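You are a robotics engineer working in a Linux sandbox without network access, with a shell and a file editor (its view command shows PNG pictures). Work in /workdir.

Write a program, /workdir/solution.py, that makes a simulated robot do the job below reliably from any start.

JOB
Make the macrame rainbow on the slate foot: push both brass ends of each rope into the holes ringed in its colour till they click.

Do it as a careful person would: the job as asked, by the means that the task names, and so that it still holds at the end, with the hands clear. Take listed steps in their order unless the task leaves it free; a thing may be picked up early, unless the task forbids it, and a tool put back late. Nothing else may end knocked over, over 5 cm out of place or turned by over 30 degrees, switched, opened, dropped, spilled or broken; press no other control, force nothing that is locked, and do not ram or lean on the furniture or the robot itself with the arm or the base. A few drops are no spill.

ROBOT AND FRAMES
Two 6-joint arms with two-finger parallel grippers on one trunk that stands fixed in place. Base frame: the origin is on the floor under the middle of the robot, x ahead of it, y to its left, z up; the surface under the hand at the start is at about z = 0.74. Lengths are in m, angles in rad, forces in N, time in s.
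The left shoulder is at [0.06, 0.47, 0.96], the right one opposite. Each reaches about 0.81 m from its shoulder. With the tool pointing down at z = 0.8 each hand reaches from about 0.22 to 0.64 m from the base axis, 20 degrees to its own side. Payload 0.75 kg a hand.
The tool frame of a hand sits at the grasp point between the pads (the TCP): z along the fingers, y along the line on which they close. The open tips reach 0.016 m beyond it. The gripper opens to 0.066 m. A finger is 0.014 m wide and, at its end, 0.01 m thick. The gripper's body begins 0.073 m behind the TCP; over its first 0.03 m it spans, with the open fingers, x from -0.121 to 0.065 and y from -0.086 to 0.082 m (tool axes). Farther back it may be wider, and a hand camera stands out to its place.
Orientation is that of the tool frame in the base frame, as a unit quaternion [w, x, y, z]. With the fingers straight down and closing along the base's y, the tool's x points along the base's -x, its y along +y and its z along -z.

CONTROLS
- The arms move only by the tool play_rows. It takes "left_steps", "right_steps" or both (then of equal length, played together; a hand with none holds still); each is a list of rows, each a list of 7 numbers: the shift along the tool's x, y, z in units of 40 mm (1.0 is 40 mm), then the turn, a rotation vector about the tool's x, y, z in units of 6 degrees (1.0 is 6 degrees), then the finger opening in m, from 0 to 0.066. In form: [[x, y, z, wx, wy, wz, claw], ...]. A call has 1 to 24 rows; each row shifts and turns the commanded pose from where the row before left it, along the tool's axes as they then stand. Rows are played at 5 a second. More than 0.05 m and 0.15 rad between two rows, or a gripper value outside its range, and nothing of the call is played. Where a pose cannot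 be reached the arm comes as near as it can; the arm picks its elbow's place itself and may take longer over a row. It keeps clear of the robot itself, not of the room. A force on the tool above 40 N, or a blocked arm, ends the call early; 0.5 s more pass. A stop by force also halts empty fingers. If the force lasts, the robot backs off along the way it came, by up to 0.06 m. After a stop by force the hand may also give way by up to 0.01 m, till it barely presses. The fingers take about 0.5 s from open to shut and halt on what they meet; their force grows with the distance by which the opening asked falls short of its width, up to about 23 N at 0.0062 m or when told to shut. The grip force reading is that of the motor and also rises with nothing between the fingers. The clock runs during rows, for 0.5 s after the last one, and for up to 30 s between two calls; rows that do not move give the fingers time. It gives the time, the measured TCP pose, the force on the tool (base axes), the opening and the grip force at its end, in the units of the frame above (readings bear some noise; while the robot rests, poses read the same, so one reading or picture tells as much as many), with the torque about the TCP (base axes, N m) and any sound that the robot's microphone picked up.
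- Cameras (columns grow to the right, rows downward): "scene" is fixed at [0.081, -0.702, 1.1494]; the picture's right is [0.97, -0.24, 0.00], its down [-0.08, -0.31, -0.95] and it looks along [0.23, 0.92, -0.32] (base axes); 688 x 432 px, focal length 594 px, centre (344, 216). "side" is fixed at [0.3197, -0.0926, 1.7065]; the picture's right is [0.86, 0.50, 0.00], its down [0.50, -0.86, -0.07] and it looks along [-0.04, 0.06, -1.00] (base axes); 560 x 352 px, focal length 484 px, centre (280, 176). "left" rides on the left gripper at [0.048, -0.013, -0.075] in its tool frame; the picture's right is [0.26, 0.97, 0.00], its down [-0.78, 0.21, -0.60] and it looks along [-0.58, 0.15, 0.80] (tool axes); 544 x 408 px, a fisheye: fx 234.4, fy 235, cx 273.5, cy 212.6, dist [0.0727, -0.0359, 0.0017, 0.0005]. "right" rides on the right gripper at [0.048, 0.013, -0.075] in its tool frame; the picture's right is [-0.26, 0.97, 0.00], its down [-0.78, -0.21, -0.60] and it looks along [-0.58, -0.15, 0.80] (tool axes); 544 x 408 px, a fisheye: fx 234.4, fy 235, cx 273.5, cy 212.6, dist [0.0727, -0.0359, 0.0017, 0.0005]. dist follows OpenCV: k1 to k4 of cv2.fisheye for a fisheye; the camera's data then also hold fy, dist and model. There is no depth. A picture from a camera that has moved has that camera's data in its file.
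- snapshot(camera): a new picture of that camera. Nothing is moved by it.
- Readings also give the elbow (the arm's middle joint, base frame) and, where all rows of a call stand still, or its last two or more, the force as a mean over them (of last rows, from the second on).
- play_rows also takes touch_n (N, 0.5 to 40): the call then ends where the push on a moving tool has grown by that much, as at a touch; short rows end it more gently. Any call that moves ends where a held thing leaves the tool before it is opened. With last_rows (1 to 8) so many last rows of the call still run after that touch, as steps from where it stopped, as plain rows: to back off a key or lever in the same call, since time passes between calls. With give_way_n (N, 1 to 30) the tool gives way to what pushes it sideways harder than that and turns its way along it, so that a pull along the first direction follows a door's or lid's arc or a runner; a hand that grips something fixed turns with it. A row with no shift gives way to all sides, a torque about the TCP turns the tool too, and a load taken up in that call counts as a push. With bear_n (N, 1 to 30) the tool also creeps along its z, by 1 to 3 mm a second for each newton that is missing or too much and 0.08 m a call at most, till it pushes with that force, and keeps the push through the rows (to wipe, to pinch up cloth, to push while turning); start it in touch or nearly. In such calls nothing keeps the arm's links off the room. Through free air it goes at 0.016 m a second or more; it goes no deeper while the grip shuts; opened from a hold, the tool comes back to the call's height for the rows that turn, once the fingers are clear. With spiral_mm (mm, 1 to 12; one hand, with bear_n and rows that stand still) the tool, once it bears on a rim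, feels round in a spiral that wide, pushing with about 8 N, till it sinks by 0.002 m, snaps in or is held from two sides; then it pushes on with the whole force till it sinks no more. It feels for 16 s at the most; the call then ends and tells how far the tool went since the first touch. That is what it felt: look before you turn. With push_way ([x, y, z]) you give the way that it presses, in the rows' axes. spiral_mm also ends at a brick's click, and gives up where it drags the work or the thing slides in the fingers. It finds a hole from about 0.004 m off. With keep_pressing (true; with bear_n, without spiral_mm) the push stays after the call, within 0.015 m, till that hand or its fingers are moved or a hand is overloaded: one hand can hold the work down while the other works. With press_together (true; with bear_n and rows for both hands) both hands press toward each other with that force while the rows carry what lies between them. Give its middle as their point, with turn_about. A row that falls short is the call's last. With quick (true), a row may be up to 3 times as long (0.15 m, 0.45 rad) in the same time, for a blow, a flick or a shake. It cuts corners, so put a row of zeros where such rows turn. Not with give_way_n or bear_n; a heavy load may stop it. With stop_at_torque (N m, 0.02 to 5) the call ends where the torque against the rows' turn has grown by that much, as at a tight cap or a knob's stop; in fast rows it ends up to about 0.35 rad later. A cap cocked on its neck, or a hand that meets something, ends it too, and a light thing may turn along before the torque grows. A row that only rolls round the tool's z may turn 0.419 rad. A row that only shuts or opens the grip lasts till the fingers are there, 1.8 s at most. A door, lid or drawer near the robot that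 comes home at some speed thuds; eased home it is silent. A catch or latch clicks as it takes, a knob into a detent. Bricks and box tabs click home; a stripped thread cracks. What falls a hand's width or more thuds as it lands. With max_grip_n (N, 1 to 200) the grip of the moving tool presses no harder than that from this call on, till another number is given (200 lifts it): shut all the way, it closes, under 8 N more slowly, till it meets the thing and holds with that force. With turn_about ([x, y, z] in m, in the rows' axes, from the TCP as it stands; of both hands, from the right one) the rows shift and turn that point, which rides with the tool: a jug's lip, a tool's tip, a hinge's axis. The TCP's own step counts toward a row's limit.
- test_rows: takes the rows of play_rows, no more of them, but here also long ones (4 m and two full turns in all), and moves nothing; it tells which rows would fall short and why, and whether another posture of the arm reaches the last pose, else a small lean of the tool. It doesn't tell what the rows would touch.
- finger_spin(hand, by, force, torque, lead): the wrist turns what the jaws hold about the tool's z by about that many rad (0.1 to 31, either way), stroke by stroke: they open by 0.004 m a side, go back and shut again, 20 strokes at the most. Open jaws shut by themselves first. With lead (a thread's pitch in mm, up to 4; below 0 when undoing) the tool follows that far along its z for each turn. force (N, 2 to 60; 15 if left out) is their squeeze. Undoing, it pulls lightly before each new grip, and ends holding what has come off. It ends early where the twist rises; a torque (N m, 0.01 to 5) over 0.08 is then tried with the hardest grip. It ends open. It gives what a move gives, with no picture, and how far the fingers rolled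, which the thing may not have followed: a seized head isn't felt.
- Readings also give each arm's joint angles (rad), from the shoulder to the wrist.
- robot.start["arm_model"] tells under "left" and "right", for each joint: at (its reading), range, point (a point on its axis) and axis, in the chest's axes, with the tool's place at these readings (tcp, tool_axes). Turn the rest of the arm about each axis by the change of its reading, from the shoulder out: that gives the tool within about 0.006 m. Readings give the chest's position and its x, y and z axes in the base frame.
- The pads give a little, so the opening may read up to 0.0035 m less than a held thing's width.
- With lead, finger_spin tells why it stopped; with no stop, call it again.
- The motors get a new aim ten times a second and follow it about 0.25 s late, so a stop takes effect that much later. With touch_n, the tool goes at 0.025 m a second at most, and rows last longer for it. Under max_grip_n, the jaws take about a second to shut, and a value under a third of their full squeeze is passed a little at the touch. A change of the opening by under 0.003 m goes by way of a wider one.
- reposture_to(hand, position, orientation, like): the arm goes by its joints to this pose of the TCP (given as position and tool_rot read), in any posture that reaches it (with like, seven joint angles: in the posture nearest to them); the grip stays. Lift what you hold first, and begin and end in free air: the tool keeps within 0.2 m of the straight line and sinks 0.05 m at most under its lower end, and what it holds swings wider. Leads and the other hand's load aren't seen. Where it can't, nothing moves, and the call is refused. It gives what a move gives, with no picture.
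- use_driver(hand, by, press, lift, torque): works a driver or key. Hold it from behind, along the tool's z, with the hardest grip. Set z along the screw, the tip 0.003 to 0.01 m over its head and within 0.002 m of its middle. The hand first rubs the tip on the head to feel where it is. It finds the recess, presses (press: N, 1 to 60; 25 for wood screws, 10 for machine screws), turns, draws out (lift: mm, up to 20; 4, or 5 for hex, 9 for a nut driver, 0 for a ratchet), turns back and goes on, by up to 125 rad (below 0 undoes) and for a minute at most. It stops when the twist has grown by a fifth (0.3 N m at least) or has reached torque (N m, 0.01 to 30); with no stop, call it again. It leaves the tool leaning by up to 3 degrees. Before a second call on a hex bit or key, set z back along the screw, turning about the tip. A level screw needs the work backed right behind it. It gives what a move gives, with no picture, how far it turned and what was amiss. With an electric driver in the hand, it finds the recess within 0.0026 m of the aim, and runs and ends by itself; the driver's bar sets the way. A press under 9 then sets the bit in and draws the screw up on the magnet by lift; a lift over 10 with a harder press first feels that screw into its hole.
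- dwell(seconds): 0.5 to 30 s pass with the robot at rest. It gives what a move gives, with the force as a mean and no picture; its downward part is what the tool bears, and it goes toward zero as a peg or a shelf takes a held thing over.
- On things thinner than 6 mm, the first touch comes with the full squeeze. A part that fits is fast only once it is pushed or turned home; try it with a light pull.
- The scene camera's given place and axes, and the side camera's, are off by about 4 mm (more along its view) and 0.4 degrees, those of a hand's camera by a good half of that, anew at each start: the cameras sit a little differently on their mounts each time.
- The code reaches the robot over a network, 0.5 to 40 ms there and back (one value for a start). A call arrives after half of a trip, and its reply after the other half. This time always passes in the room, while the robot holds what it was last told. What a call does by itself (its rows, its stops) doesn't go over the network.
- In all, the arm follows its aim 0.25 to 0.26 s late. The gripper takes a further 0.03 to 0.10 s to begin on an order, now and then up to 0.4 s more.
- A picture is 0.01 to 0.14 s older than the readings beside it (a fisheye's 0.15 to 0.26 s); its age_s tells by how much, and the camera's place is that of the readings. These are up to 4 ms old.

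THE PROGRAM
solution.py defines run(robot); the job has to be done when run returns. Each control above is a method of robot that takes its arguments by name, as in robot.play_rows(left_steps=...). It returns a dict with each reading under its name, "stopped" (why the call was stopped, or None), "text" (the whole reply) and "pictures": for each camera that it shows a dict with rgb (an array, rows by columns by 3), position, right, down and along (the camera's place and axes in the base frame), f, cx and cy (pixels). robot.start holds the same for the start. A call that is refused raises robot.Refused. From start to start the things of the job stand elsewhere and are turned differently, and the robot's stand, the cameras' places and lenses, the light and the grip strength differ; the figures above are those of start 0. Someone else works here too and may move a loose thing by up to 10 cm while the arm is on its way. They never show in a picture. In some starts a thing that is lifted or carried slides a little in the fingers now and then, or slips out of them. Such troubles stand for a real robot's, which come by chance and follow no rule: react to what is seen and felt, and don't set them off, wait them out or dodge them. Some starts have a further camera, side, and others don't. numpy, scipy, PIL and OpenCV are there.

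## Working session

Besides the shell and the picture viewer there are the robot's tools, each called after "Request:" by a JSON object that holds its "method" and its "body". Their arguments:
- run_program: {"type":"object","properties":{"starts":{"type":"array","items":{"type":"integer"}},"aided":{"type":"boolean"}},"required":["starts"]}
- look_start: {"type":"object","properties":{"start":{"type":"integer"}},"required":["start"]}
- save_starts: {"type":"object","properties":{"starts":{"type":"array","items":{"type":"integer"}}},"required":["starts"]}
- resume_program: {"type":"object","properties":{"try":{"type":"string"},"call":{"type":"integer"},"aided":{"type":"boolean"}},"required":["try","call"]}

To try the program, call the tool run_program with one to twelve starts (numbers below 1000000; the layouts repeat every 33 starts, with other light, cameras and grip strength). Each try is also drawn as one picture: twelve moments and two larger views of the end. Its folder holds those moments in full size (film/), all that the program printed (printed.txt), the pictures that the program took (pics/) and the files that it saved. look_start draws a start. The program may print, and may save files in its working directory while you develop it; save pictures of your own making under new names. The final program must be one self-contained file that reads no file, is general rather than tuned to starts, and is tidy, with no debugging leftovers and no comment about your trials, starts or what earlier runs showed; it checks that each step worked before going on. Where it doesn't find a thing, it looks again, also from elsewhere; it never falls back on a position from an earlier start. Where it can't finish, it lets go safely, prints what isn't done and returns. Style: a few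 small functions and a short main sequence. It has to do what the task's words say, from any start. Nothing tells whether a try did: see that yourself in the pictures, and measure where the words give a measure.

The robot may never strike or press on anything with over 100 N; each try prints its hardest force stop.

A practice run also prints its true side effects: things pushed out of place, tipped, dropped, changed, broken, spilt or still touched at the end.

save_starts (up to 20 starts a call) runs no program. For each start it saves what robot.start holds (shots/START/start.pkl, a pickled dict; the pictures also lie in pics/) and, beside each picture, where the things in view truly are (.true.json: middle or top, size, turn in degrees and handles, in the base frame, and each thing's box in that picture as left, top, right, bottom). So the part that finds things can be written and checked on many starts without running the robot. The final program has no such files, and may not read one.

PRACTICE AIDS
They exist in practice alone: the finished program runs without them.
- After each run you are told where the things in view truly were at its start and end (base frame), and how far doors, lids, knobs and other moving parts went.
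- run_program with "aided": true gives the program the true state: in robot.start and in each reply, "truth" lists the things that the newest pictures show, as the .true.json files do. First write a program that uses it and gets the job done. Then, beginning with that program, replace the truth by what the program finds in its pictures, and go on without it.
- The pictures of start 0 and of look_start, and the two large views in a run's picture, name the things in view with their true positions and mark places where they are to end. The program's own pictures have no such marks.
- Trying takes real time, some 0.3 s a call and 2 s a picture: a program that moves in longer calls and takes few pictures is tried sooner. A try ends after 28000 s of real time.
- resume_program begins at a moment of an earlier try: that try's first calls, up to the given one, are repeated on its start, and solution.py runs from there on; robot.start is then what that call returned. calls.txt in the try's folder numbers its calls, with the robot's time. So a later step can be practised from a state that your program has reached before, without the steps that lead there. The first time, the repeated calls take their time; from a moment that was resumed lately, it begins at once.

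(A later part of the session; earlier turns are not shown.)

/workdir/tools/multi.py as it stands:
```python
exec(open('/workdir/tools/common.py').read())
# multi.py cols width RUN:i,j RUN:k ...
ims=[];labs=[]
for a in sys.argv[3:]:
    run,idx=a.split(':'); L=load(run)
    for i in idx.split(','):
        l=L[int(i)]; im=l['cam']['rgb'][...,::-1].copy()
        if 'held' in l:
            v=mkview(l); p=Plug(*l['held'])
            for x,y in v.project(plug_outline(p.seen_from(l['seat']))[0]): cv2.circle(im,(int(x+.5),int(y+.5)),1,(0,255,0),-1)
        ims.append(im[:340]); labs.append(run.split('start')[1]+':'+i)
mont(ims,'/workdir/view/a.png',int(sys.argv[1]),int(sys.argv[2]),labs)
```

```bash
cd /workdir; for f in runs/02[6-9]*/trace.txt runs/03*/trace.txt; do n=$(grep -c "rope: .*left the tool\|rope: .*slipped" $f); t=$(grep -c "thud" $f); if [ $n -gt 0 -o $t -gt 0 ]; then echo "$f slips $n thuds $t"; grep -B3 "rope: .*left the tool\|rope: .*slipped" $f | grep -v "^--\|play_rows\] {'stopped" | cut -c1-130; fi; done
```

```text
runs/027_start5/trace.txt slips 1 thuds 0
[80 109s v19] check_hold c [ 2.6 -0.3 12.5] ang 63.8 yaw 0.1 fit 0.67 tip [-89.8 -76.9 -22.5] rings 33 F [2. 2. 1.] w 0.0144 (2.3s
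[80 109s v19] pick_up held [ 2.6 -0.3 12.5] ang 64 fit 0.67 w 0.0144 (18.7s)
[81 112s v19]      glide miss [-1.8 -0.6 -0.2] [ 0.5 -0.1 -0.5] F [ 4.  2. -6.]
red rope: the plug slipped out of the fingers
runs/029_start5/trace.txt slips 1 thuds 0
[379 533s v65]      glide miss [-2.  -1.4 -3.5] [ 0.8 -0.2 -0.1] F [ 3.  2. -5.]
[380 533s v66] check_hold c [ 3.1 -0.  16.4] ang 63.9 yaw -0.2 fit 0.77 tip [-151.4   53.2   13.2] rings 21 F [ 3.  2. -5.] w 0.01
   [381 535.7 reposture_to] {'stopped': 'stopped (right hand): the held thing left the tool; the commanded pose is now the measure
blue rope: the arm fell short: stopped (right hand): the held thing left the tool; the commanded pose is now the measured one
runs/030_start19/trace.txt slips 1 thuds 0
[444 649s v90] check_hold c [ 3.9 -0.1 15.4] ang 63.3 yaw 0.2 fit 0.58 tip [-105.5 -125.6  -23.6] rings 0 F [-1. -0.  0.] w 0.0143
[444 649s v90] pick_up held [ 3.9 -0.1 15.4] ang 63 fit 0.58 w 0.0143 (24.2s)
[445 652s v90]      glide miss [-2.8 -0.6 -1.9] [ 0.6 -0.6  0. ] F [ 1.  0. -5.]
blue rope: the plug slipped out of the fingers
runs/030_start4/trace.txt slips 1 thuds 0
[386 575s v76] check_hold c [ 0.7 -0.1 15.7] ang 74.7 yaw -0.1 fit 0.23 tip [-57.7  38.7 -28.7] rings 7 F [-0.  1.  1.] w 0.0142 (
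[386 575s v76] pick_up held [ 0.7 -0.1 15.7] ang 75 fit 0.23 w 0.0142 (25.0s)
   [388 578.5 reposture_to] {'stopped': 'stopped (right hand): the held thing left the tool; the commanded pose is now the measure
yellow rope: the arm fell short: stopped (right hand): the held thing left the tool; the commanded pose is now the measured one
runs/030_start9/trace.txt slips 1 thuds 0
[169 233s v33] check_hold c [ 1.5 -0.3 13.9] ang 62.4 yaw 0.5 fit 0.61 tip [-174.8  175.7  -23.6] rings 0 F [3. 3. 1.] w 0.0144 (2
[169 233s v33] pick_up held [ 1.5 -0.3 13.9] ang 62 fit 0.61 w 0.0144 (20.8s)
yellow rope: the arm fell short: stopped in row 8 (right hand): the held thing left the tool; the commanded pose is now the measur
runs/031_start41/trace.txt slips 1 thuds 0
[251 312s v54] check_hold c [ 3.3  0.  13.8] ang 62.2 yaw 0.5 fit 0.62 tip [-172.9  129.   -23.8] rings 0 F [-2. -4. -0.] w 0.0145
[251 312s v54] pick_up held [ 3.3  0.  13.8] ang 62 fit 0.62 w 0.0145 (14.3s)
yellow rope: the arm fell short: stopped in row 7 (right hand): the held thing left the tool; the commanded pose is now the measur
runs/031_start48/trace.txt slips 1 thuds 0
[49 53s v12] check_hold c [ 4.4  0.3 16.5] ang 58.2 yaw -0.4 fit 0.47 tip [-243.2  228.7  -26.1] rings 0 F [-1. -2.  0.] w 0.0145 
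[49 53s v12] pick_up held [ 4.4  0.3 16.5] ang 58 fit 0.47 w 0.0145 (22.4s)
red rope: the arm fell short: stopped in row 7 (right hand): the held thing left the tool; the commanded pose is now the measured 
runs/032_start33/trace.txt slips 1 thuds 0
[311 403s v65] check_hold c [ 4.1  0.3 12.6] ang 63.9 yaw -0.4 fit 0.55 tip [-115.3 -164.9  -25.8] rings 0 F [0. 1. 2.] w 0.0149 (
[311 403s v65] pick_up held [ 4.1  0.3 12.6] ang 64 fit 0.55 w 0.0149 (13.2s)
yellow rope: the arm fell short: stopped in row 7 (right hand): the held thing left the tool; the commanded pose is now the measur
runs/032_start5/trace.txt slips 1 thuds 0
[385 487s v69]      settle miss [ 0.5 -0.4  0.3] [0.1 0.1 0.2] F [ 2.  4. -7.]
[386 489s v69]      glide miss [-1.5 -1.4  1.7] [ 0.2 -0.  -0.1] F [-4. -4.  4.]
yellow rope: the arm fell short: stopped in row 3 (right hand): the held thing left the tool; the commanded pose is now the measur
runs/033_start43/trace.txt slips 3 thuds 2
[269 336s v55] bends_left True (0.1s)
   [270 337.6 reposture_to] {'heard': 'thud, thud'}
yellow rope: the arm fell short: stopped in row 1 (right hand): the held thing left the tool; the commanded pose is now the measur
[311 381s v65] bends_left True (0.3s)
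   [312 382.6 reposture_to] {'heard': 'thud'}
yellow rope: the arm fell short: stopped in row 1 (right hand): the held thing left the tool; the commanded pose is now the measur
[424 518s v89] check_hold c [ 3.2  0.  13.9] ang 61.6 yaw 0.1 fit 0.61 tip [-140.7  109.9   11.4] rings 35 F [ 5.  6. -6.] w 0.014
[424 518s v89] bends_left False (0.1s)
yellow rope: the arm fell short: stopped in row 1 (right hand): the held thing left the tool; the commanded pose is now the measur
```

```bash
cd /workdir; python tools/multi.py 4 480 033_start43:54,55,60,64,65,70,88,89,94,105,106,125
```

```text
(no output)
```

View /workdir/view/a.png

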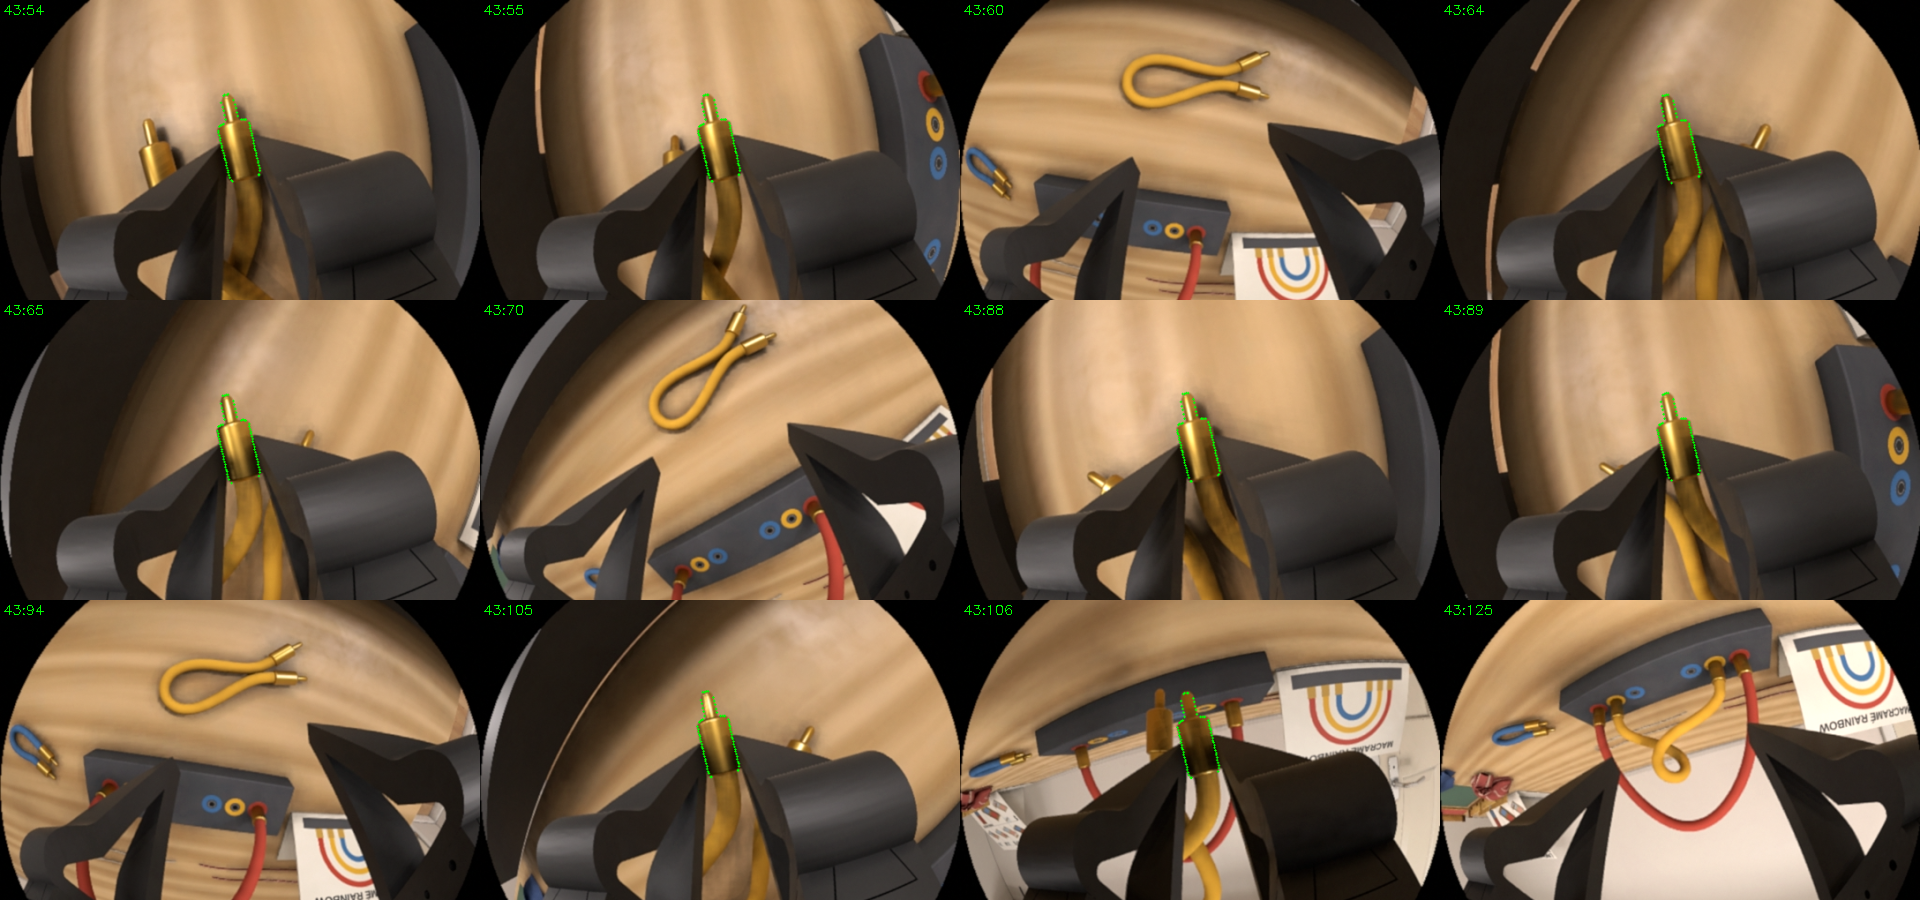

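```bash
cd /workdir; ls; cp -r src src_bak_033; wc -l src/*.py; cat src/p4.py
```

```text
__pycache__
dev
mk.sh
pics
rs.sh
runs
shots
solution.py
src
src_bak_024
src_bak_028
src_bak_029
src_bak_030
src_bak_031
src_bak_032
start0
tools
view
  387 src/p1.py
  177 src/p2.py
  418 src/p3.py
  565 src/p4.py
 1547 total


# ---------------------------------------------------------------- planning

HELD_OPENING, RELEASE_OPENING, APPROACH = 0.015, 0.019, 0.06
MOST_FAILURES = 12
# Ways to set the jaws: opening and offset, then the cost of a rope under either finger and of the way itself.
# A finger that hugs the ferrule slides down into the groove beside it and wedges a neighbour aside.
JAWS = {(0.029, 0): ((300, 300), 0), (0.02, 0): ((120, 120), 0.25),
        (0.021, 0.0035): ((50, 300), 0.2), (0.021, -0.0035): ((300, 50), 0.2)}
Grasp = collections.namedtuple("Grasp", "cost plug tool opening wrist")


def ideal_hold(angle):
    """A plug in the tool frame, gripped behind the ferrule's middle, its pin at an angle to the fingers."""
    axis = np.array([np.sin(angle), 0, np.cos(angle)])
    return Plug(np.array([0.002, 0, 0.01]) + 0.0025 * axis, axis)


def holding(plug, sideways, held):
    """The tool pose that puts the held plug in another's place, the fingers closing along `sideways`."""
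    return plug.frame(sideways) @ np.linalg.inv(held.frame(Y))


def drawn_back(tool, distance=APPROACH):
    return tool @ pose(-distance * Z)


def over_hole(hole, heading, held, height):
    return holding(Plug(hole + (height + PIN_TIP) * Z, -Z), turn(Z * heading) @ Y, held)


def headings(arm, hole, held):
    """The directions from which the hand can put the held plug in a hole, the best first."""
    options = []
    for off_square in np.radians(np.arange(-40, 41, 4)):
        heading = arm.calibration.x[-1] + off_square
        tools = [over_hole(hole, heading, held, height) for height in (-0.014, 0.02)]
        if arm.choose_wrist(tools):
            gap = arm.room.clearance(tools, HELD_OPENING)
            stretch = np.linalg.norm(to_world(tools[0], -HAND * Z) - SHOULDER)
            if gap > 0.0005:
                options.append((abs(off_square) + 200 * max(0.004 - gap, 0) + 30 * max(stretch - 0.575, 0), heading))
    return [heading for _, heading in sorted(options)]


def grasps(arm, plug, ropes, angles):
    """Ways to grip a plug, the best first: deep, with room for the hand, and with no rope under the fingers."""
    cells = np.vstack([*ropes.values(), np.zeros(3)])
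    others = cKDTree(cells[plug.distance(cells, 0.03) > 0.0115])
    across = plug.frame(unit(np.cross(plug.axis, (0.1, 0.2, 1))))[:3, :3]
    options = []
    for (opening, aside), (fear, toll) in JAWS.items():
        fingers, fear = np.array([finger_points(opening, side) for side in (-1, 1)]), np.array(fear)
        for angle, roll in np.radians(grid(angles, np.arange(0, 360, 5))):
            tool = holding(plug, across @ (np.cos(roll), np.sin(roll), 0), ideal_hold(angle)) @ pose(aside * Y)
            shallow = max(TABLE + 0.0005 - to_world(tool, fingers)[..., 2].min(), 0) / max(-tool[2, 2], 0.15)
            way_in = [drawn_back(tool, shallow + back) for back in (0, 0.015, 0.035, APPROACH)]
            if tool[2, 2] > -0.15 or shallow > 0.0045 or not (wrist := arm.choose_wrist(way_in)):
                continue
            tips, body = (np.concatenate([to_world(t, points) for t in way_in], -2) for points in (fingers, HAND_BODY))
            gap = min(arm.room.gaps(np.vstack(tips))[1].min(), np.min(arm.room.gaps(body)) - 0.006)
            if gap > 0.001:
                on_tips, on_body = (np.maximum(0.005 - others.query(points, distance_upper_bound=0.01)[0], 0)
                                    for points in (tips, body))
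                cost = (300 * shallow + 150 * max(0.008 - gap, 0) + fear @ (on_tips.max(1) + on_tips.sum(1) / 50)
                        + 60 * on_body.max() + 80 * max(-arm.room.from_arches(body, 2), 0)
                        + np.radians(max(angles)) - angle + toll + 1.5 * arm.room.repetition(way_in[0]))
                options.append(Grasp(cost, plug, way_in[0], opening, wrist))
    return sorted(options, key=lambda grasp: grasp.cost)


def leash_path(arm, start, end, held, rise):
    """Joint angles between two postures that lead the held plug on a level line and turn it little, or None."""
    path = [start, *joint_stops(start, end, 0.3)]
    places = np.linspace(*(to_world(arm.calibration.hand(q), held.centre) for q in (start, end)), len(path))
    places[:, 2] = places[:, 2].max() + rise
    path = [arm.calibration.bring(q, held.centre, place) for q, place in zip(path, places)]
    if any(q is None for q in path):
        return None
    tools = [arm.calibration.hand(q) for q in path]
    turns = [np.linalg.norm(twist_between(*pair)[3:]) for pair in [(tools[0], tools[-1]), *zip(tools, tools[1:])]]
    return path if sum(turns[1:]) < turns[0] + 0.7 and arm.room.clearance(tools, HELD_OPENING) > 0.002 else None


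def plan_leash(arm, start, held):
    """For a plug whose rope is already fast: the way to its hole and the heading there, or None."""
    hole = arm.room.hole(held.colour, -min(arm.room.seated[held.colour]))
    for heading in headings(arm, hole, held)[:5]:
        tools = [over_hole(hole, heading, held, height) for height in (0.012, -0.014)]
        ends = [arm.calibration.joints_for(tools[0], wrist) for wrist in (1, -1) if arm.choose_wrist(tools, [wrist])]
        for end in sorted(ends, key=lambda q: np.abs(q - start).max()):
            for rise in (0.008, 0.025, 0.05):
                if (path := leash_path(arm, start, end, held, rise)) is not None:
                    return path, heading
    return None


def plan_grasp(arm, plugs, ropes):
    """The best grasp of any of these plugs, or None; a second end must also get to its hole."""
    options = [grasp for plug in plugs for grasp in grasps(arm, plug, ropes, (46, 54, 62))[:20]]
    for grasp in sorted(options, key=lambda grasp: grasp.cost - 3 * grasp.plug.score):
        if not arm.room.seated[grasp.plug.colour]:
            return grasp
        held = grasp.plug.seen_from(grasp.tool)
        held.centre[1] = 0
        for wrist in (grasp.wrist, -grasp.wrist):
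            if (arm.choose_wrist([drawn_back(grasp.tool), grasp.tool], [wrist])
                    and plan_leash(arm, arm.calibration.joints_for(grasp.tool, wrist), held)):
                return grasp._replace(wrist=wrist)
    return None


def first_that_drags(arm, options, shift, lift=0):
    """The first of these grasps from which the hand can rise and make this shift, and the poses it then passes."""
    for grasp in options:
        way = [shifted(grasp.tool, step) for step in ((shift[2] + lift) * Z, shift + lift * Z, shift)]
        passed = [grasp.tool, *np.linspace(way[0], way[1], 8), way[2]]
        wrist = arm.choose_wrist([drawn_back(grasp.tool), *passed, drawn_back(way[2])])
        if wrist and arm.room.clearance(passed[1:], grasp.opening) > 0.004:
            return grasp._replace(wrist=wrist), way if lift else way[:2]
    return None


def plan_rehang(arm, plugs, ropes):
    """Where to grip a rope that is fast at one end, and how to shift its other end to the front of the foot."""
    for plug in plugs:
        pieces = [Plug(plug.centre - back * plug.axis, plug.axis) for back in (0, 0.03, 0.045)]
        options = [grasp for piece in pieces for grasp in grasps(arm, piece, ropes, (30, 50, 70, 90, 110))[:8]]
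        shift = to_world(arm.calibration.foot(), -(0.03 + HOLE_OFFSET[plug.colour] / 2) * X) - plug.centre
        shift[2] = max(FOOT_TOP - plug.tip()[2], 0) + 0.008
        if drag := first_that_drags(arm, sorted(options, key=lambda grasp: grasp.cost), shift):
            return drag
    return None


def rope_pieces(cells):
    """Short pieces of a rope on the table, each facing both ways, in the form of plugs."""
    pieces = []
    for near in sorted(cKDTree(cells).query_ball_point(cells, 0.015), key=len, reverse=True):
        centre = np.r_[cells[near, :2].mean(0), TABLE + FERRULE_RADIUS]
        if len(near) > 20 and all(np.linalg.norm(centre - piece.centre) > 0.025 for piece in pieces):
            axis = np.r_[np.linalg.svd(cells[near, :2] - centre[:2])[2][0], 0]
            pieces += [Plug(centre, axis), Plug(centre, -axis)]
    return pieces


def plan_drag(arm, colour, plugs, ropes, lift=0):
    """Where to grip a lying rope and how to shift it into the open, lifted so far on the way; or None.

    The shift goes partly sideways and the grip leads it, which draws the two ends apart.
    """
    lying = arm.room.lying_part(ropes[colour])
    whole = np.vstack([lying[::10], *((plug.centre, plug.tip()) for plug in plugs)])
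    if len(whole) < 2:
        return None
    sideways = np.r_[np.linalg.svd(whole[:, :2] - whole[:, :2].mean(0), full_matrices=False)[2][1], 0]
    cells = np.vstack(list(ropes.values()))
    others = cKDTree(np.vstack([cells[cKDTree(whole).query(cells)[0] > 0.018], np.zeros(3)]))

    def crowding(shift):
        way = [whole + share * shift for share in (0, 0.25, 0.5, 0.75, 1)]
        gaps = [arm.room.gaps(points)[1].min() for points in way]
        apart = np.array([others.query(points)[0] for points in way])
        outside = np.maximum((0.3, -0.42) - way[-1].min(0)[:2], 0) + np.maximum(way[-1].max(0)[:2] - (0.44, 0.08), 0)
        return (0.15 * np.linalg.norm(shift) + outside.sum() + max(0.04 - abs(shift @ sideways), 0)
                + max(0.05 - gaps[-1], 0) + 5 * max(min(gaps[0], 0.02) - min(gaps), 0)
                + 3 * max(0.04 - apart[-1].min(), 0) + np.mean(apart[1:] < 0.015))

    shifts = grid(np.arange(-0.2, 0.21, 0.02), np.arange(-0.32, 0.3, 0.02), [0])
    pieces = rope_pieces(lying[lying[:, 2] < TABLE + 0.013]) + [Plug(plug.centre, -plug.axis) for plug in plugs]
    options = [grasp for piece in pieces for grasp in grasps(arm, piece, ropes, (55, 90))[:2]]
    for shift in sorted(shifts[np.linalg.norm(shifts, axis=1) > 0.045], key=crowding)[:10]:
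        lead = 4 * unit(shift) + 10 * sideways * np.sign(shift @ sideways)
        options.sort(key=lambda grasp: grasp.cost - grasp.plug.centre @ lead)
        if drag := first_that_drags(arm, options, shift + 0.008 * Z, lift):
            return drag
    return None


# ---------------------------------------------------------------- the steps

# Ways to look at a rope: the hand's heading and tilt in degrees, and the camera's distance.
LYING_SIGHTS = ((60, 20, 0.24), (0, -18, 0.24), (70, -25, 0.24))
STANDING_SIGHTS = ((40, 40, 0.24), (0, 0, 0.3), (-15, 40, 0.24), (10, 60, 0.22))


def survey_foot(arm):
    """Find the foot and the card beside it."""
    views = []
    for x, y, heading, tilt in ((0.48, -0.08, 0, 12), (0.48, -0.2, 10, 25), (0.5, 0.05, 30, 30), (0.4, -0.1, 0, 0)):
        views += arm.views_of((x, y, TABLE), [(heading, tilt, 0.33)])
        if arm.calibration.foot_known():
            beside = to_world(arm.calibration.foot(), 0.16 * Y - 0.03 * X)
            arm.room.card = find_card(views + arm.views_of(beside, [(20, 20, 0.3), (90, 20, 0.3)]))
            return
    raise Trouble("the foot was not found")


def survey_rope(arm, colour, attempt):
    """Views that show where a rope's loose ends are, roughly, and that place; it varies with the attempt."""
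    if arm.room.seated[colour]:
        front, along = ((1, 0.3), (0.4, -1), (0.4, 1.2))[attempt % 3]
        side = min(arm.room.seated[colour])
        return [], to_world(arm.calibration.foot(), HOLE_OFFSET[colour] * (along * side * Y - front * X))
    x = (0.28, 0.33, 0.25)[attempt % 3]
    views = [view for y in (-0.05, -0.2, -0.35) for view in arm.views_of((x, y, TABLE), [(0, 0, 0.38)])]
    lying = arm.room.lying_part(find_ropes(views)[colour])
    return views, lying.mean(0) if len(lying) else to_world(arm.calibration.foot(), -0.03 * X)


def loose_ends(room, views, colour):
    plugs = [plug for plug in find_plugs(views, colour, 0.3 if room.seated[colour] else 0.5)
             if np.all(room.gaps(np.array([plug.centre, plug.tip()]))[1] > (0.003, -0.004))]
    return [plug for plug in plugs if plug.score > plugs[0].score - 0.15][:2 - len(room.seated[colour])]


def find_ends(arm, colour, attempt):
    """A rope's loose ends and the views that show them; doubtful ones are looked at from closer by."""
    views, target = survey_rope(arm, colour, attempt)
    sights = np.array(STANDING_SIGHTS if arm.room.seated[colour] else LYING_SIGHTS) + ((0, 25, -20)[attempt % 3], 0, 0)
    views += arm.views_of(target, sights)
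    plugs = loose_ends(arm.room, views, colour)
    if plugs and plugs[0].score < 0.75:
        views += arm.views_of(np.mean([plug.centre for plug in plugs], 0), sights[-2:] + (20, 0, -0.05))
        plugs = loose_ends(arm.room, views, colour)
    return plugs, views


def close_on(arm, tool, opening, plug=None):
    """Move in along the fingers, which may just meet the table, and shut them. A plug is sighted on the way."""
    arm.opening, arm.clicked = opening, False
    arm.settle(drawn_back(tool, 0.022), 0.0015)
    if plug:
        tool = shifted(tool, sidestep(arm.look(), plug, tool[:3, 1]))
        arm.settle(drawn_back(tool, 0.022), 0.001)
    arm.glide(tool, 0.006)
    arm.relax()
    if np.linalg.norm(arm.tool[:3, 3] - tool[:3, 3]) > 0.007:
        raise Trouble("something is in the fingers' way")
    arm.grip(0)
    if not (0.0125 < arm.width < 0.0165 if plug else 0.006 < arm.width):
        raise Trouble("the fingers closed on nothing, or on the wrong thing")


def drag_clear(arm, grasp, way):
    """Grip a rope, lead it through these poses of the hand and let go."""
    arm.room.tried.append(grasp.tool)
    arm.swing(drawn_back(grasp.tool), grasp.wrist)
    close_on(arm, grasp.tool, grasp.opening)
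    for tool in way:
        arm.glide(tool, 0.01)
    let_go(arm)


def pick_up(arm, grasp, views, fussy):
    """Look at the plug once more from close by and grip it. Returns it in the tool frame."""
    arm.room.tried.append(grasp.tool)
    arm.swing(drawn_back(grasp.tool), grasp.wrist)
    close = arm.look()
    plug = refine_plug(views + [close], grasp.plug, 0.002)
    if score_plug([close], plug) < 0.45 or np.linalg.norm(plug.centre - grasp.plug.centre) > 0.008:
        if fussy:
            raise Trouble("the plug is hidden, or not where it was seen")
        plug = grasp.plug
    tool = holding(plug, grasp.tool[:3, 1], grasp.plug.seen_from(grasp.tool))
    tool[2, 3] += max(TABLE + 0.0005 - to_world(tool, hand_points(grasp.opening))[:, 2].min(), 0)
    close_on(arm, tool, grasp.opening, plug)
    held = check_hold(arm, plug.seen_from(arm.tool))
    if fussy and held.centre[2] > FINGER_TIP + 0.001:
        raise Trouble("the grip is too shallow")
    return held


def check_hold(arm, held):
    """Look, and measure the plug between the fingers anew."""
    view = arm.look()
    if arm.width < 0.0125:
        raise Trouble("the plug slipped out of the fingers")
    seen = measure_held(view, arm.calibration.seat(), held)
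    if seen.score < 0.4:
        slid = measure_held(view, arm.calibration.seat(), held, (-0.02, -0.015, -0.01, 0.009))
        seen = slid if slid.score > 0.5 else seen
    return seen


def plan_landing(arm, hole, heading, held, side):
    """How to let a hanging rope down in front of its hole: the joint angles from above down to there."""
    offset, axes, options = HOLE_OFFSET[held.colour], arm.calibration.foot()[:3, :3], []
    for share, aside, wrist in grid([1, 0.8, 0.6, 0.4], np.arange(0, 0.1, 0.02), [1, -1]):
        front = hole - axes @ (share * (0.05 + offset), side * aside, 0)
        down = [over_hole(front, heading, held, height) for height in np.linspace(0.04 + 2 * offset, 0.02, 5)]
        way_in = strides(down[-1], over_hole(hole, heading, held, 0.008), 0.02)
        path = [arm.calibration.joints_for(tool, wrist) for tool in down]
        if all(q is not None for q in path) and arm.choose_wrist([down[-1], way_in[-1]], [wrist]):
            tight = max(0.008 - arm.room.clearance([*down, *way_in[:-1]], HELD_OPENING), 0)
            travel = np.abs(np.diff([arm.q, *path], axis=0)).max(1) @ (0.3, 1, 1, 1, 1)
            options.append((30 * tight + 0.15 * (1 - share) + aside + 0.01 * travel, path))
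    return min(options, key=lambda option: option[0])[1] if options else None


def carry_first(arm, held, side):
    """Bring a plug upright to its hole, low from the front, so that the other end trails in front of the foot."""
    for heading in headings(arm, arm.room.hole(held.colour, side), held):
        if path := plan_landing(arm, arm.room.hole(held.colour, side), heading, held, side):
            break
    else:
        raise Trouble("the hole is out of reach")
    arm.swing(arm.calibration.hand(path[0]), np.sign(path[0][4]), least_height=arm.tool[2, 3])
    arm.follow(path[1:])
    held = check_hold(arm, held)
    hole = arm.room.hole(held.colour, side)
    front = (to_world(arm.tool, held.tip()) - hole) * (1, 1, 0)
    for share in (0.7, 0):
        arm.glide(over_hole(hole + share * front, heading, held, 0.008), 0.012)
    return heading


def carry_second(arm, held):
    plan = plan_leash(arm, arm.q, held)
    if plan is None:
        raise Trouble("no way to the hole")
    arm.follow(plan[0])
    return plan[1]


def pin_depth(arm, held):
    return FOOT_TOP - to_world(arm.tool, held.tip())[2]


def enter_hole(arm, held, side, heading, probe):
    """Hover over the hole, a little beyond or short of it by `probe`, and lower the pin gently."""
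    for look in range(5):
        goal = over_hole(arm.room.hole(held.colour, side) + probe * turn(Z * heading) @ X, heading, held, 0.003)
        miss = to_world(arm.tool, held.tip()) - to_world(goal, held.tip())
        if look == 4 or np.linalg.norm(miss * (1, 1, 0.4)) < 0.0012:
            break
        arm.settle(goal)
        held = steadied(held, check_hold(arm, held))
    for depth in (0.003, 0.006, 0.009, 0.009):
        arm.glide(shifted(goal, -depth * Z), 0.003)
    return held


def steadied(held, seen):
    """The mean of two measurements of the held plug, unless it has slid between them."""
    if abs((seen.tip() - held.tip()) @ X) > 0.002:
        return seen
    return Plug((held.centre + seen.centre) / 2, held.axis + seen.axis, held.colour, seen.score)


def press(arm, held):
    """Press the pin down till it clicks, rocking it if it sticks."""
    for rock in (0, 5, -10):
        rows = [[0, 0, 0, 0, rock / 6 / 8 * (k < 8), 0, 0] for k in range(24)]
        reply = arm.robot.play_rows(right_steps=rows, bear_n=20, give_way_n=1, push_way=(-arm.tool[2, :3]).tolist(),
                                    turn_about=held.tip().tolist())
        if arm.read(reply)["stopped"] or arm.clicked:
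            break
    arm.calibration.doubt_foot(0.002)


def resists_pull(arm):
    arm.relax()
    pulled = shifted(arm.tool, 0.007 * Z)
    arm.glide(pulled, 0.004)
    short = pulled[2, 3] - arm.tool[2, 3]
    arm.relax()
    return short > 0.0035


def latches(arm, held):
    """Press a plug that stands in its hole. Returns whether it clicked and then bore a light pull."""
    press(arm, held)
    if arm.width < 0.0125 and not arm.clicked:
        raise Trouble("the plug slipped out of the fingers")
    return arm.clicked and resists_pull(arm)


def comes_out(arm, held):
    """Lift the pin clear of the foot, in pulls too light to lift the foot with it. Returns whether it came."""
    for _ in range(5):
        arm.relax()
        arm.glide(shifted(arm.tool, min(pin_depth(arm, held) + 0.007, 0.012) * Z), 0.004)
        if pin_depth(arm, held) < -0.004:
            arm.clicked = False
            return True
    arm.relax()
    return False


def leave_seated(arm, colour, side):
    arm.room.seated[colour].add(side)
    arm.room.unsure, arm.room.tried = None, []
    let_go(arm)


def push_home(arm, held, side, heading):
    """Put the pin in its hole and press it home; where it misses or jams, try a little to either side."""
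    for probe in (-0.0017, -0.0037, 0.0005, -0.0025, -0.006, 0.003):
        home = over_hole(arm.room.hole(held.colour, side), heading, held, -0.014)
        if arm.room.clearance([home], HELD_OPENING) < -0.001:
            raise Trouble("the plug has slid too far between the fingers")
        arm.room.unsure = (held.colour, side)
        held = enter_hole(arm, held, side, heading, probe)
        if pin_depth(arm, held) > 0.003 and latches(arm, held):
            return leave_seated(arm, held.colour, side)
        if not comes_out(arm, held):
            let_go(arm)
            raise Trouble("the pin is jammed")
        held = check_hold(arm, held)
    raise Trouble("the pin did not go home")


def press_again(arm, colour, side):
    """Take a fresh hold of a plug that stands in its hole without having clicked; press it home or set it in anew."""
    plug, held = Plug(arm.room.hole(colour, side) + (FERRULE_HALF + 0.003) * Z, -Z, colour), ideal_hold(np.radians(54))
    held.colour = colour
    for heading in headings(arm, arm.room.hole(colour, side), held):
        tool = holding(plug, turn(Z * heading) @ Y, held)
        if wrist := arm.choose_wrist([drawn_back(tool), tool]):
            arm.swing(drawn_back(tool), wrist)
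            arm.look()
            tool[:2, 3] += (arm.room.hole(colour, side) - plug.centre)[:2]
            close_on(arm, tool, 0.023)
            if latches(arm, held) or not comes_out(arm, held):
                return leave_seated(arm, colour, side)
            return push_home(arm, check_hold(arm, held), side, heading)
    raise Trouble("the hole is out of reach")


def let_go(arm):
    """Open a little, back away, and open wide."""
    arm.grip(min(max(RELEASE_OPENING, arm.width + 0.004, arm.opening), WIDE_OPEN))
    arm.glide(drawn_back(arm.tool, 0.035), 0.008)
    arm.glide(shifted(drawn_back(arm.tool, 0.05), 0.02 * Z))
    arm.grip(WIDE_OPEN)


def set_down(arm):
    """Lower what the hand holds to the table, clear of the foot."""
    points = np.vstack([hand_points(RELEASE_OPENING), ideal_hold(np.radians(54)).tip()])
    for back in np.arange(0, 0.15, 0.02):
        above_table = shifted(arm.tool, -back * arm.calibration.foot()[:3, 0])
        drop = arm.room.gaps(to_world(above_table, points))[0].min() - 0.008
        if drop < 0.01 or all(arm.room.gaps(to_world(above_table, points) - share * drop * Z)[1].min() > 0.008
                              for share in (0, 0.5, 1)):
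            break
    if drop >= 0.01:
        for tool in (shifted(arm.tool, 0.015 * Z), shifted(above_table, 0.015 * Z), shifted(above_table, -drop * Z)):
            arm.glide(tool, 0.01)


def recover(arm):
    """After a step went wrong: take the load off the hand, put down what it holds and let go."""
    for step in (Arm.relax, set_down, let_go, let_go):
        if arm.opening < WIDE_OPEN and (step is not set_down or arm.opening < 0.006 < arm.width and not arm.clicked):
            with contextlib.suppress(Trouble, arm.robot.Refused):
                step(arm)


def rope_in_the_way(room, colour, plugs, views, ropes):
    """Another loose rope that lies across this loose one, or against one of these plugs; or None."""
    lying = room.lying_part(ropes[colour])
    for other in (c for c, sides in room.seated.items() if c != colour and not sides):
        if not room.seated[colour] and len(lying) and lies_across(views, colour, other, lying):
            return other
        for plug in plugs:
            distances = plug.distance(room.on_open_table(ropes[other], 0.05))
            if np.sum((distances > 0.012) & (distances < 0.03)) > 25:
                return other
    return None


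def choose_grasp(arm, colour, attempt):
    """A grasp of a loose end, with the views and the ropes; if that is hard to get at, a rope is shifted first.

    A rope that crosses itself untwists if the end of its lower leg goes in first.
    """
    fast = bool(arm.room.seated[colour])
    for good_enough in (3, np.inf) if fast else (1.2, 2, np.inf):
        ends, views = find_ends(arm, colour, attempt)
        ropes = find_ropes(views)
        plugs = [end for end in ends if fast or attempt > 4 or not crosses_on_top(views, end, ropes[colour])] or ends
        grasp, drag = plan_grasp(arm, plugs, ropes), None
        to_free = plugs if len(plugs) < len(ends) or fast and arm.room.tried else []
        if good_enough < np.inf and (other := rope_in_the_way(arm.room, colour, to_free, views, ropes)):
            its_plugs, its_views = find_ends(arm, other, attempt)
            drag = plan_drag(arm, other, its_plugs, find_ropes(its_views), lift=0 if fast else 0.08)
        if not drag and (grasp.cost if grasp else 99) > good_enough:
            drag = plan_rehang(arm, plugs, ropes) if fast else plan_drag(arm, colour, plugs, ropes)
        if not drag:
            break
        drag_clear(arm, *drag)
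    if grasp is None:
        raise Trouble("no loose end can be gripped")
    return grasp, views, ropes


def plug_one_end(arm, colour, attempt):
    grasp, views, ropes = choose_grasp(arm, colour, attempt)
    held = pick_up(arm, grasp, views, fussy=attempt % 3 < 2)
    if arm.room.seated[colour]:
        side, heading = -min(arm.room.seated[colour]), carry_second(arm, held)
    else:
        arm.glide(shifted(arm.tool, 0.04 * Z), 0.01)
        held = check_hold(arm, held)
        side = -1 if bends_left(grasp.plug, ropes[colour]) else 1  # the rope must arch towards its other hole
        arm.rise(1.0)
        heading = carry_first(arm, held, side)
    push_home(arm, check_hold(arm, held), side, heading)


def ropes_rising(arm):
    """Look at the foot. Returns the holes, as colour and side, from which their own rope rises."""
    views = arm.views_of(arm.calibration.foot()[:3, 3], [(20, 45, 0.26), (-10, 45, 0.26)])
    if not views:
        raise Trouble("the foot cannot be looked at")
    stub = grid([0], [-0.003, 0, 0.003], [0.031, 0.035, 0.039])
    return {(colour, side) for colour in HOLE_OFFSET for side in (-1, 1)
            if max(view.shows(colour, arm.room.hole(colour, side) + stub).mean() for view in views) > 0.3}


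def inspect(arm):
    """Press home an end that was left standing in its hole, and strike off one that has left a finished arch."""
    rising = ropes_rising(arm)
    if arm.room.unsure in rising:
        press_again(arm, *arm.room.unsure)
    arm.room.unsure = None
    for colour, sides in arm.room.seated.items():
        if len(sides) == 2 and (missing := {side for side in sides if (colour, side) not in rising}):
            sides -= missing
            raise Trouble(f"an end of the {colour} rope has come out")


def next_job(room, failures):
    """The outermost rope that still has an end to plug in, with the number of its ends seated; or None."""
    jobs = [(colour, len(sides)) for colour, sides in room.seated.items() if len(sides) < 2]
    return next((job for job in jobs if failures[job] < MOST_FAILURES), None)


def run(robot):
    park_left_hand(robot)
    arm = Arm(robot)
    arm.look()
    home, failures = arm.tool, collections.Counter()
    while job := next_job(arm.room, failures):
        try:
            if arm.room.card is None:
                survey_foot(arm)
            if arm.room.unsure:
                inspect(arm)
            if job == next_job(arm.room, failures):
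                plug_one_end(arm, job[0], failures[job])
            if len(arm.room.seated[job[0]]) == 2:
                inspect(arm)
        except (Trouble, robot.Refused) as trouble:
            print(f"{job[0]} rope: {trouble}")
            failures[job] += 1
            recover(arm)
    with contextlib.suppress(Trouble, robot.Refused):
        arm.swing(home, 1)
    for colour, sides in arm.room.seated.items():
        if len(sides) < 2:
            print(f"Not done: {2 - len(sides)} end(s) of the {colour} rope are not plugged in.")
```

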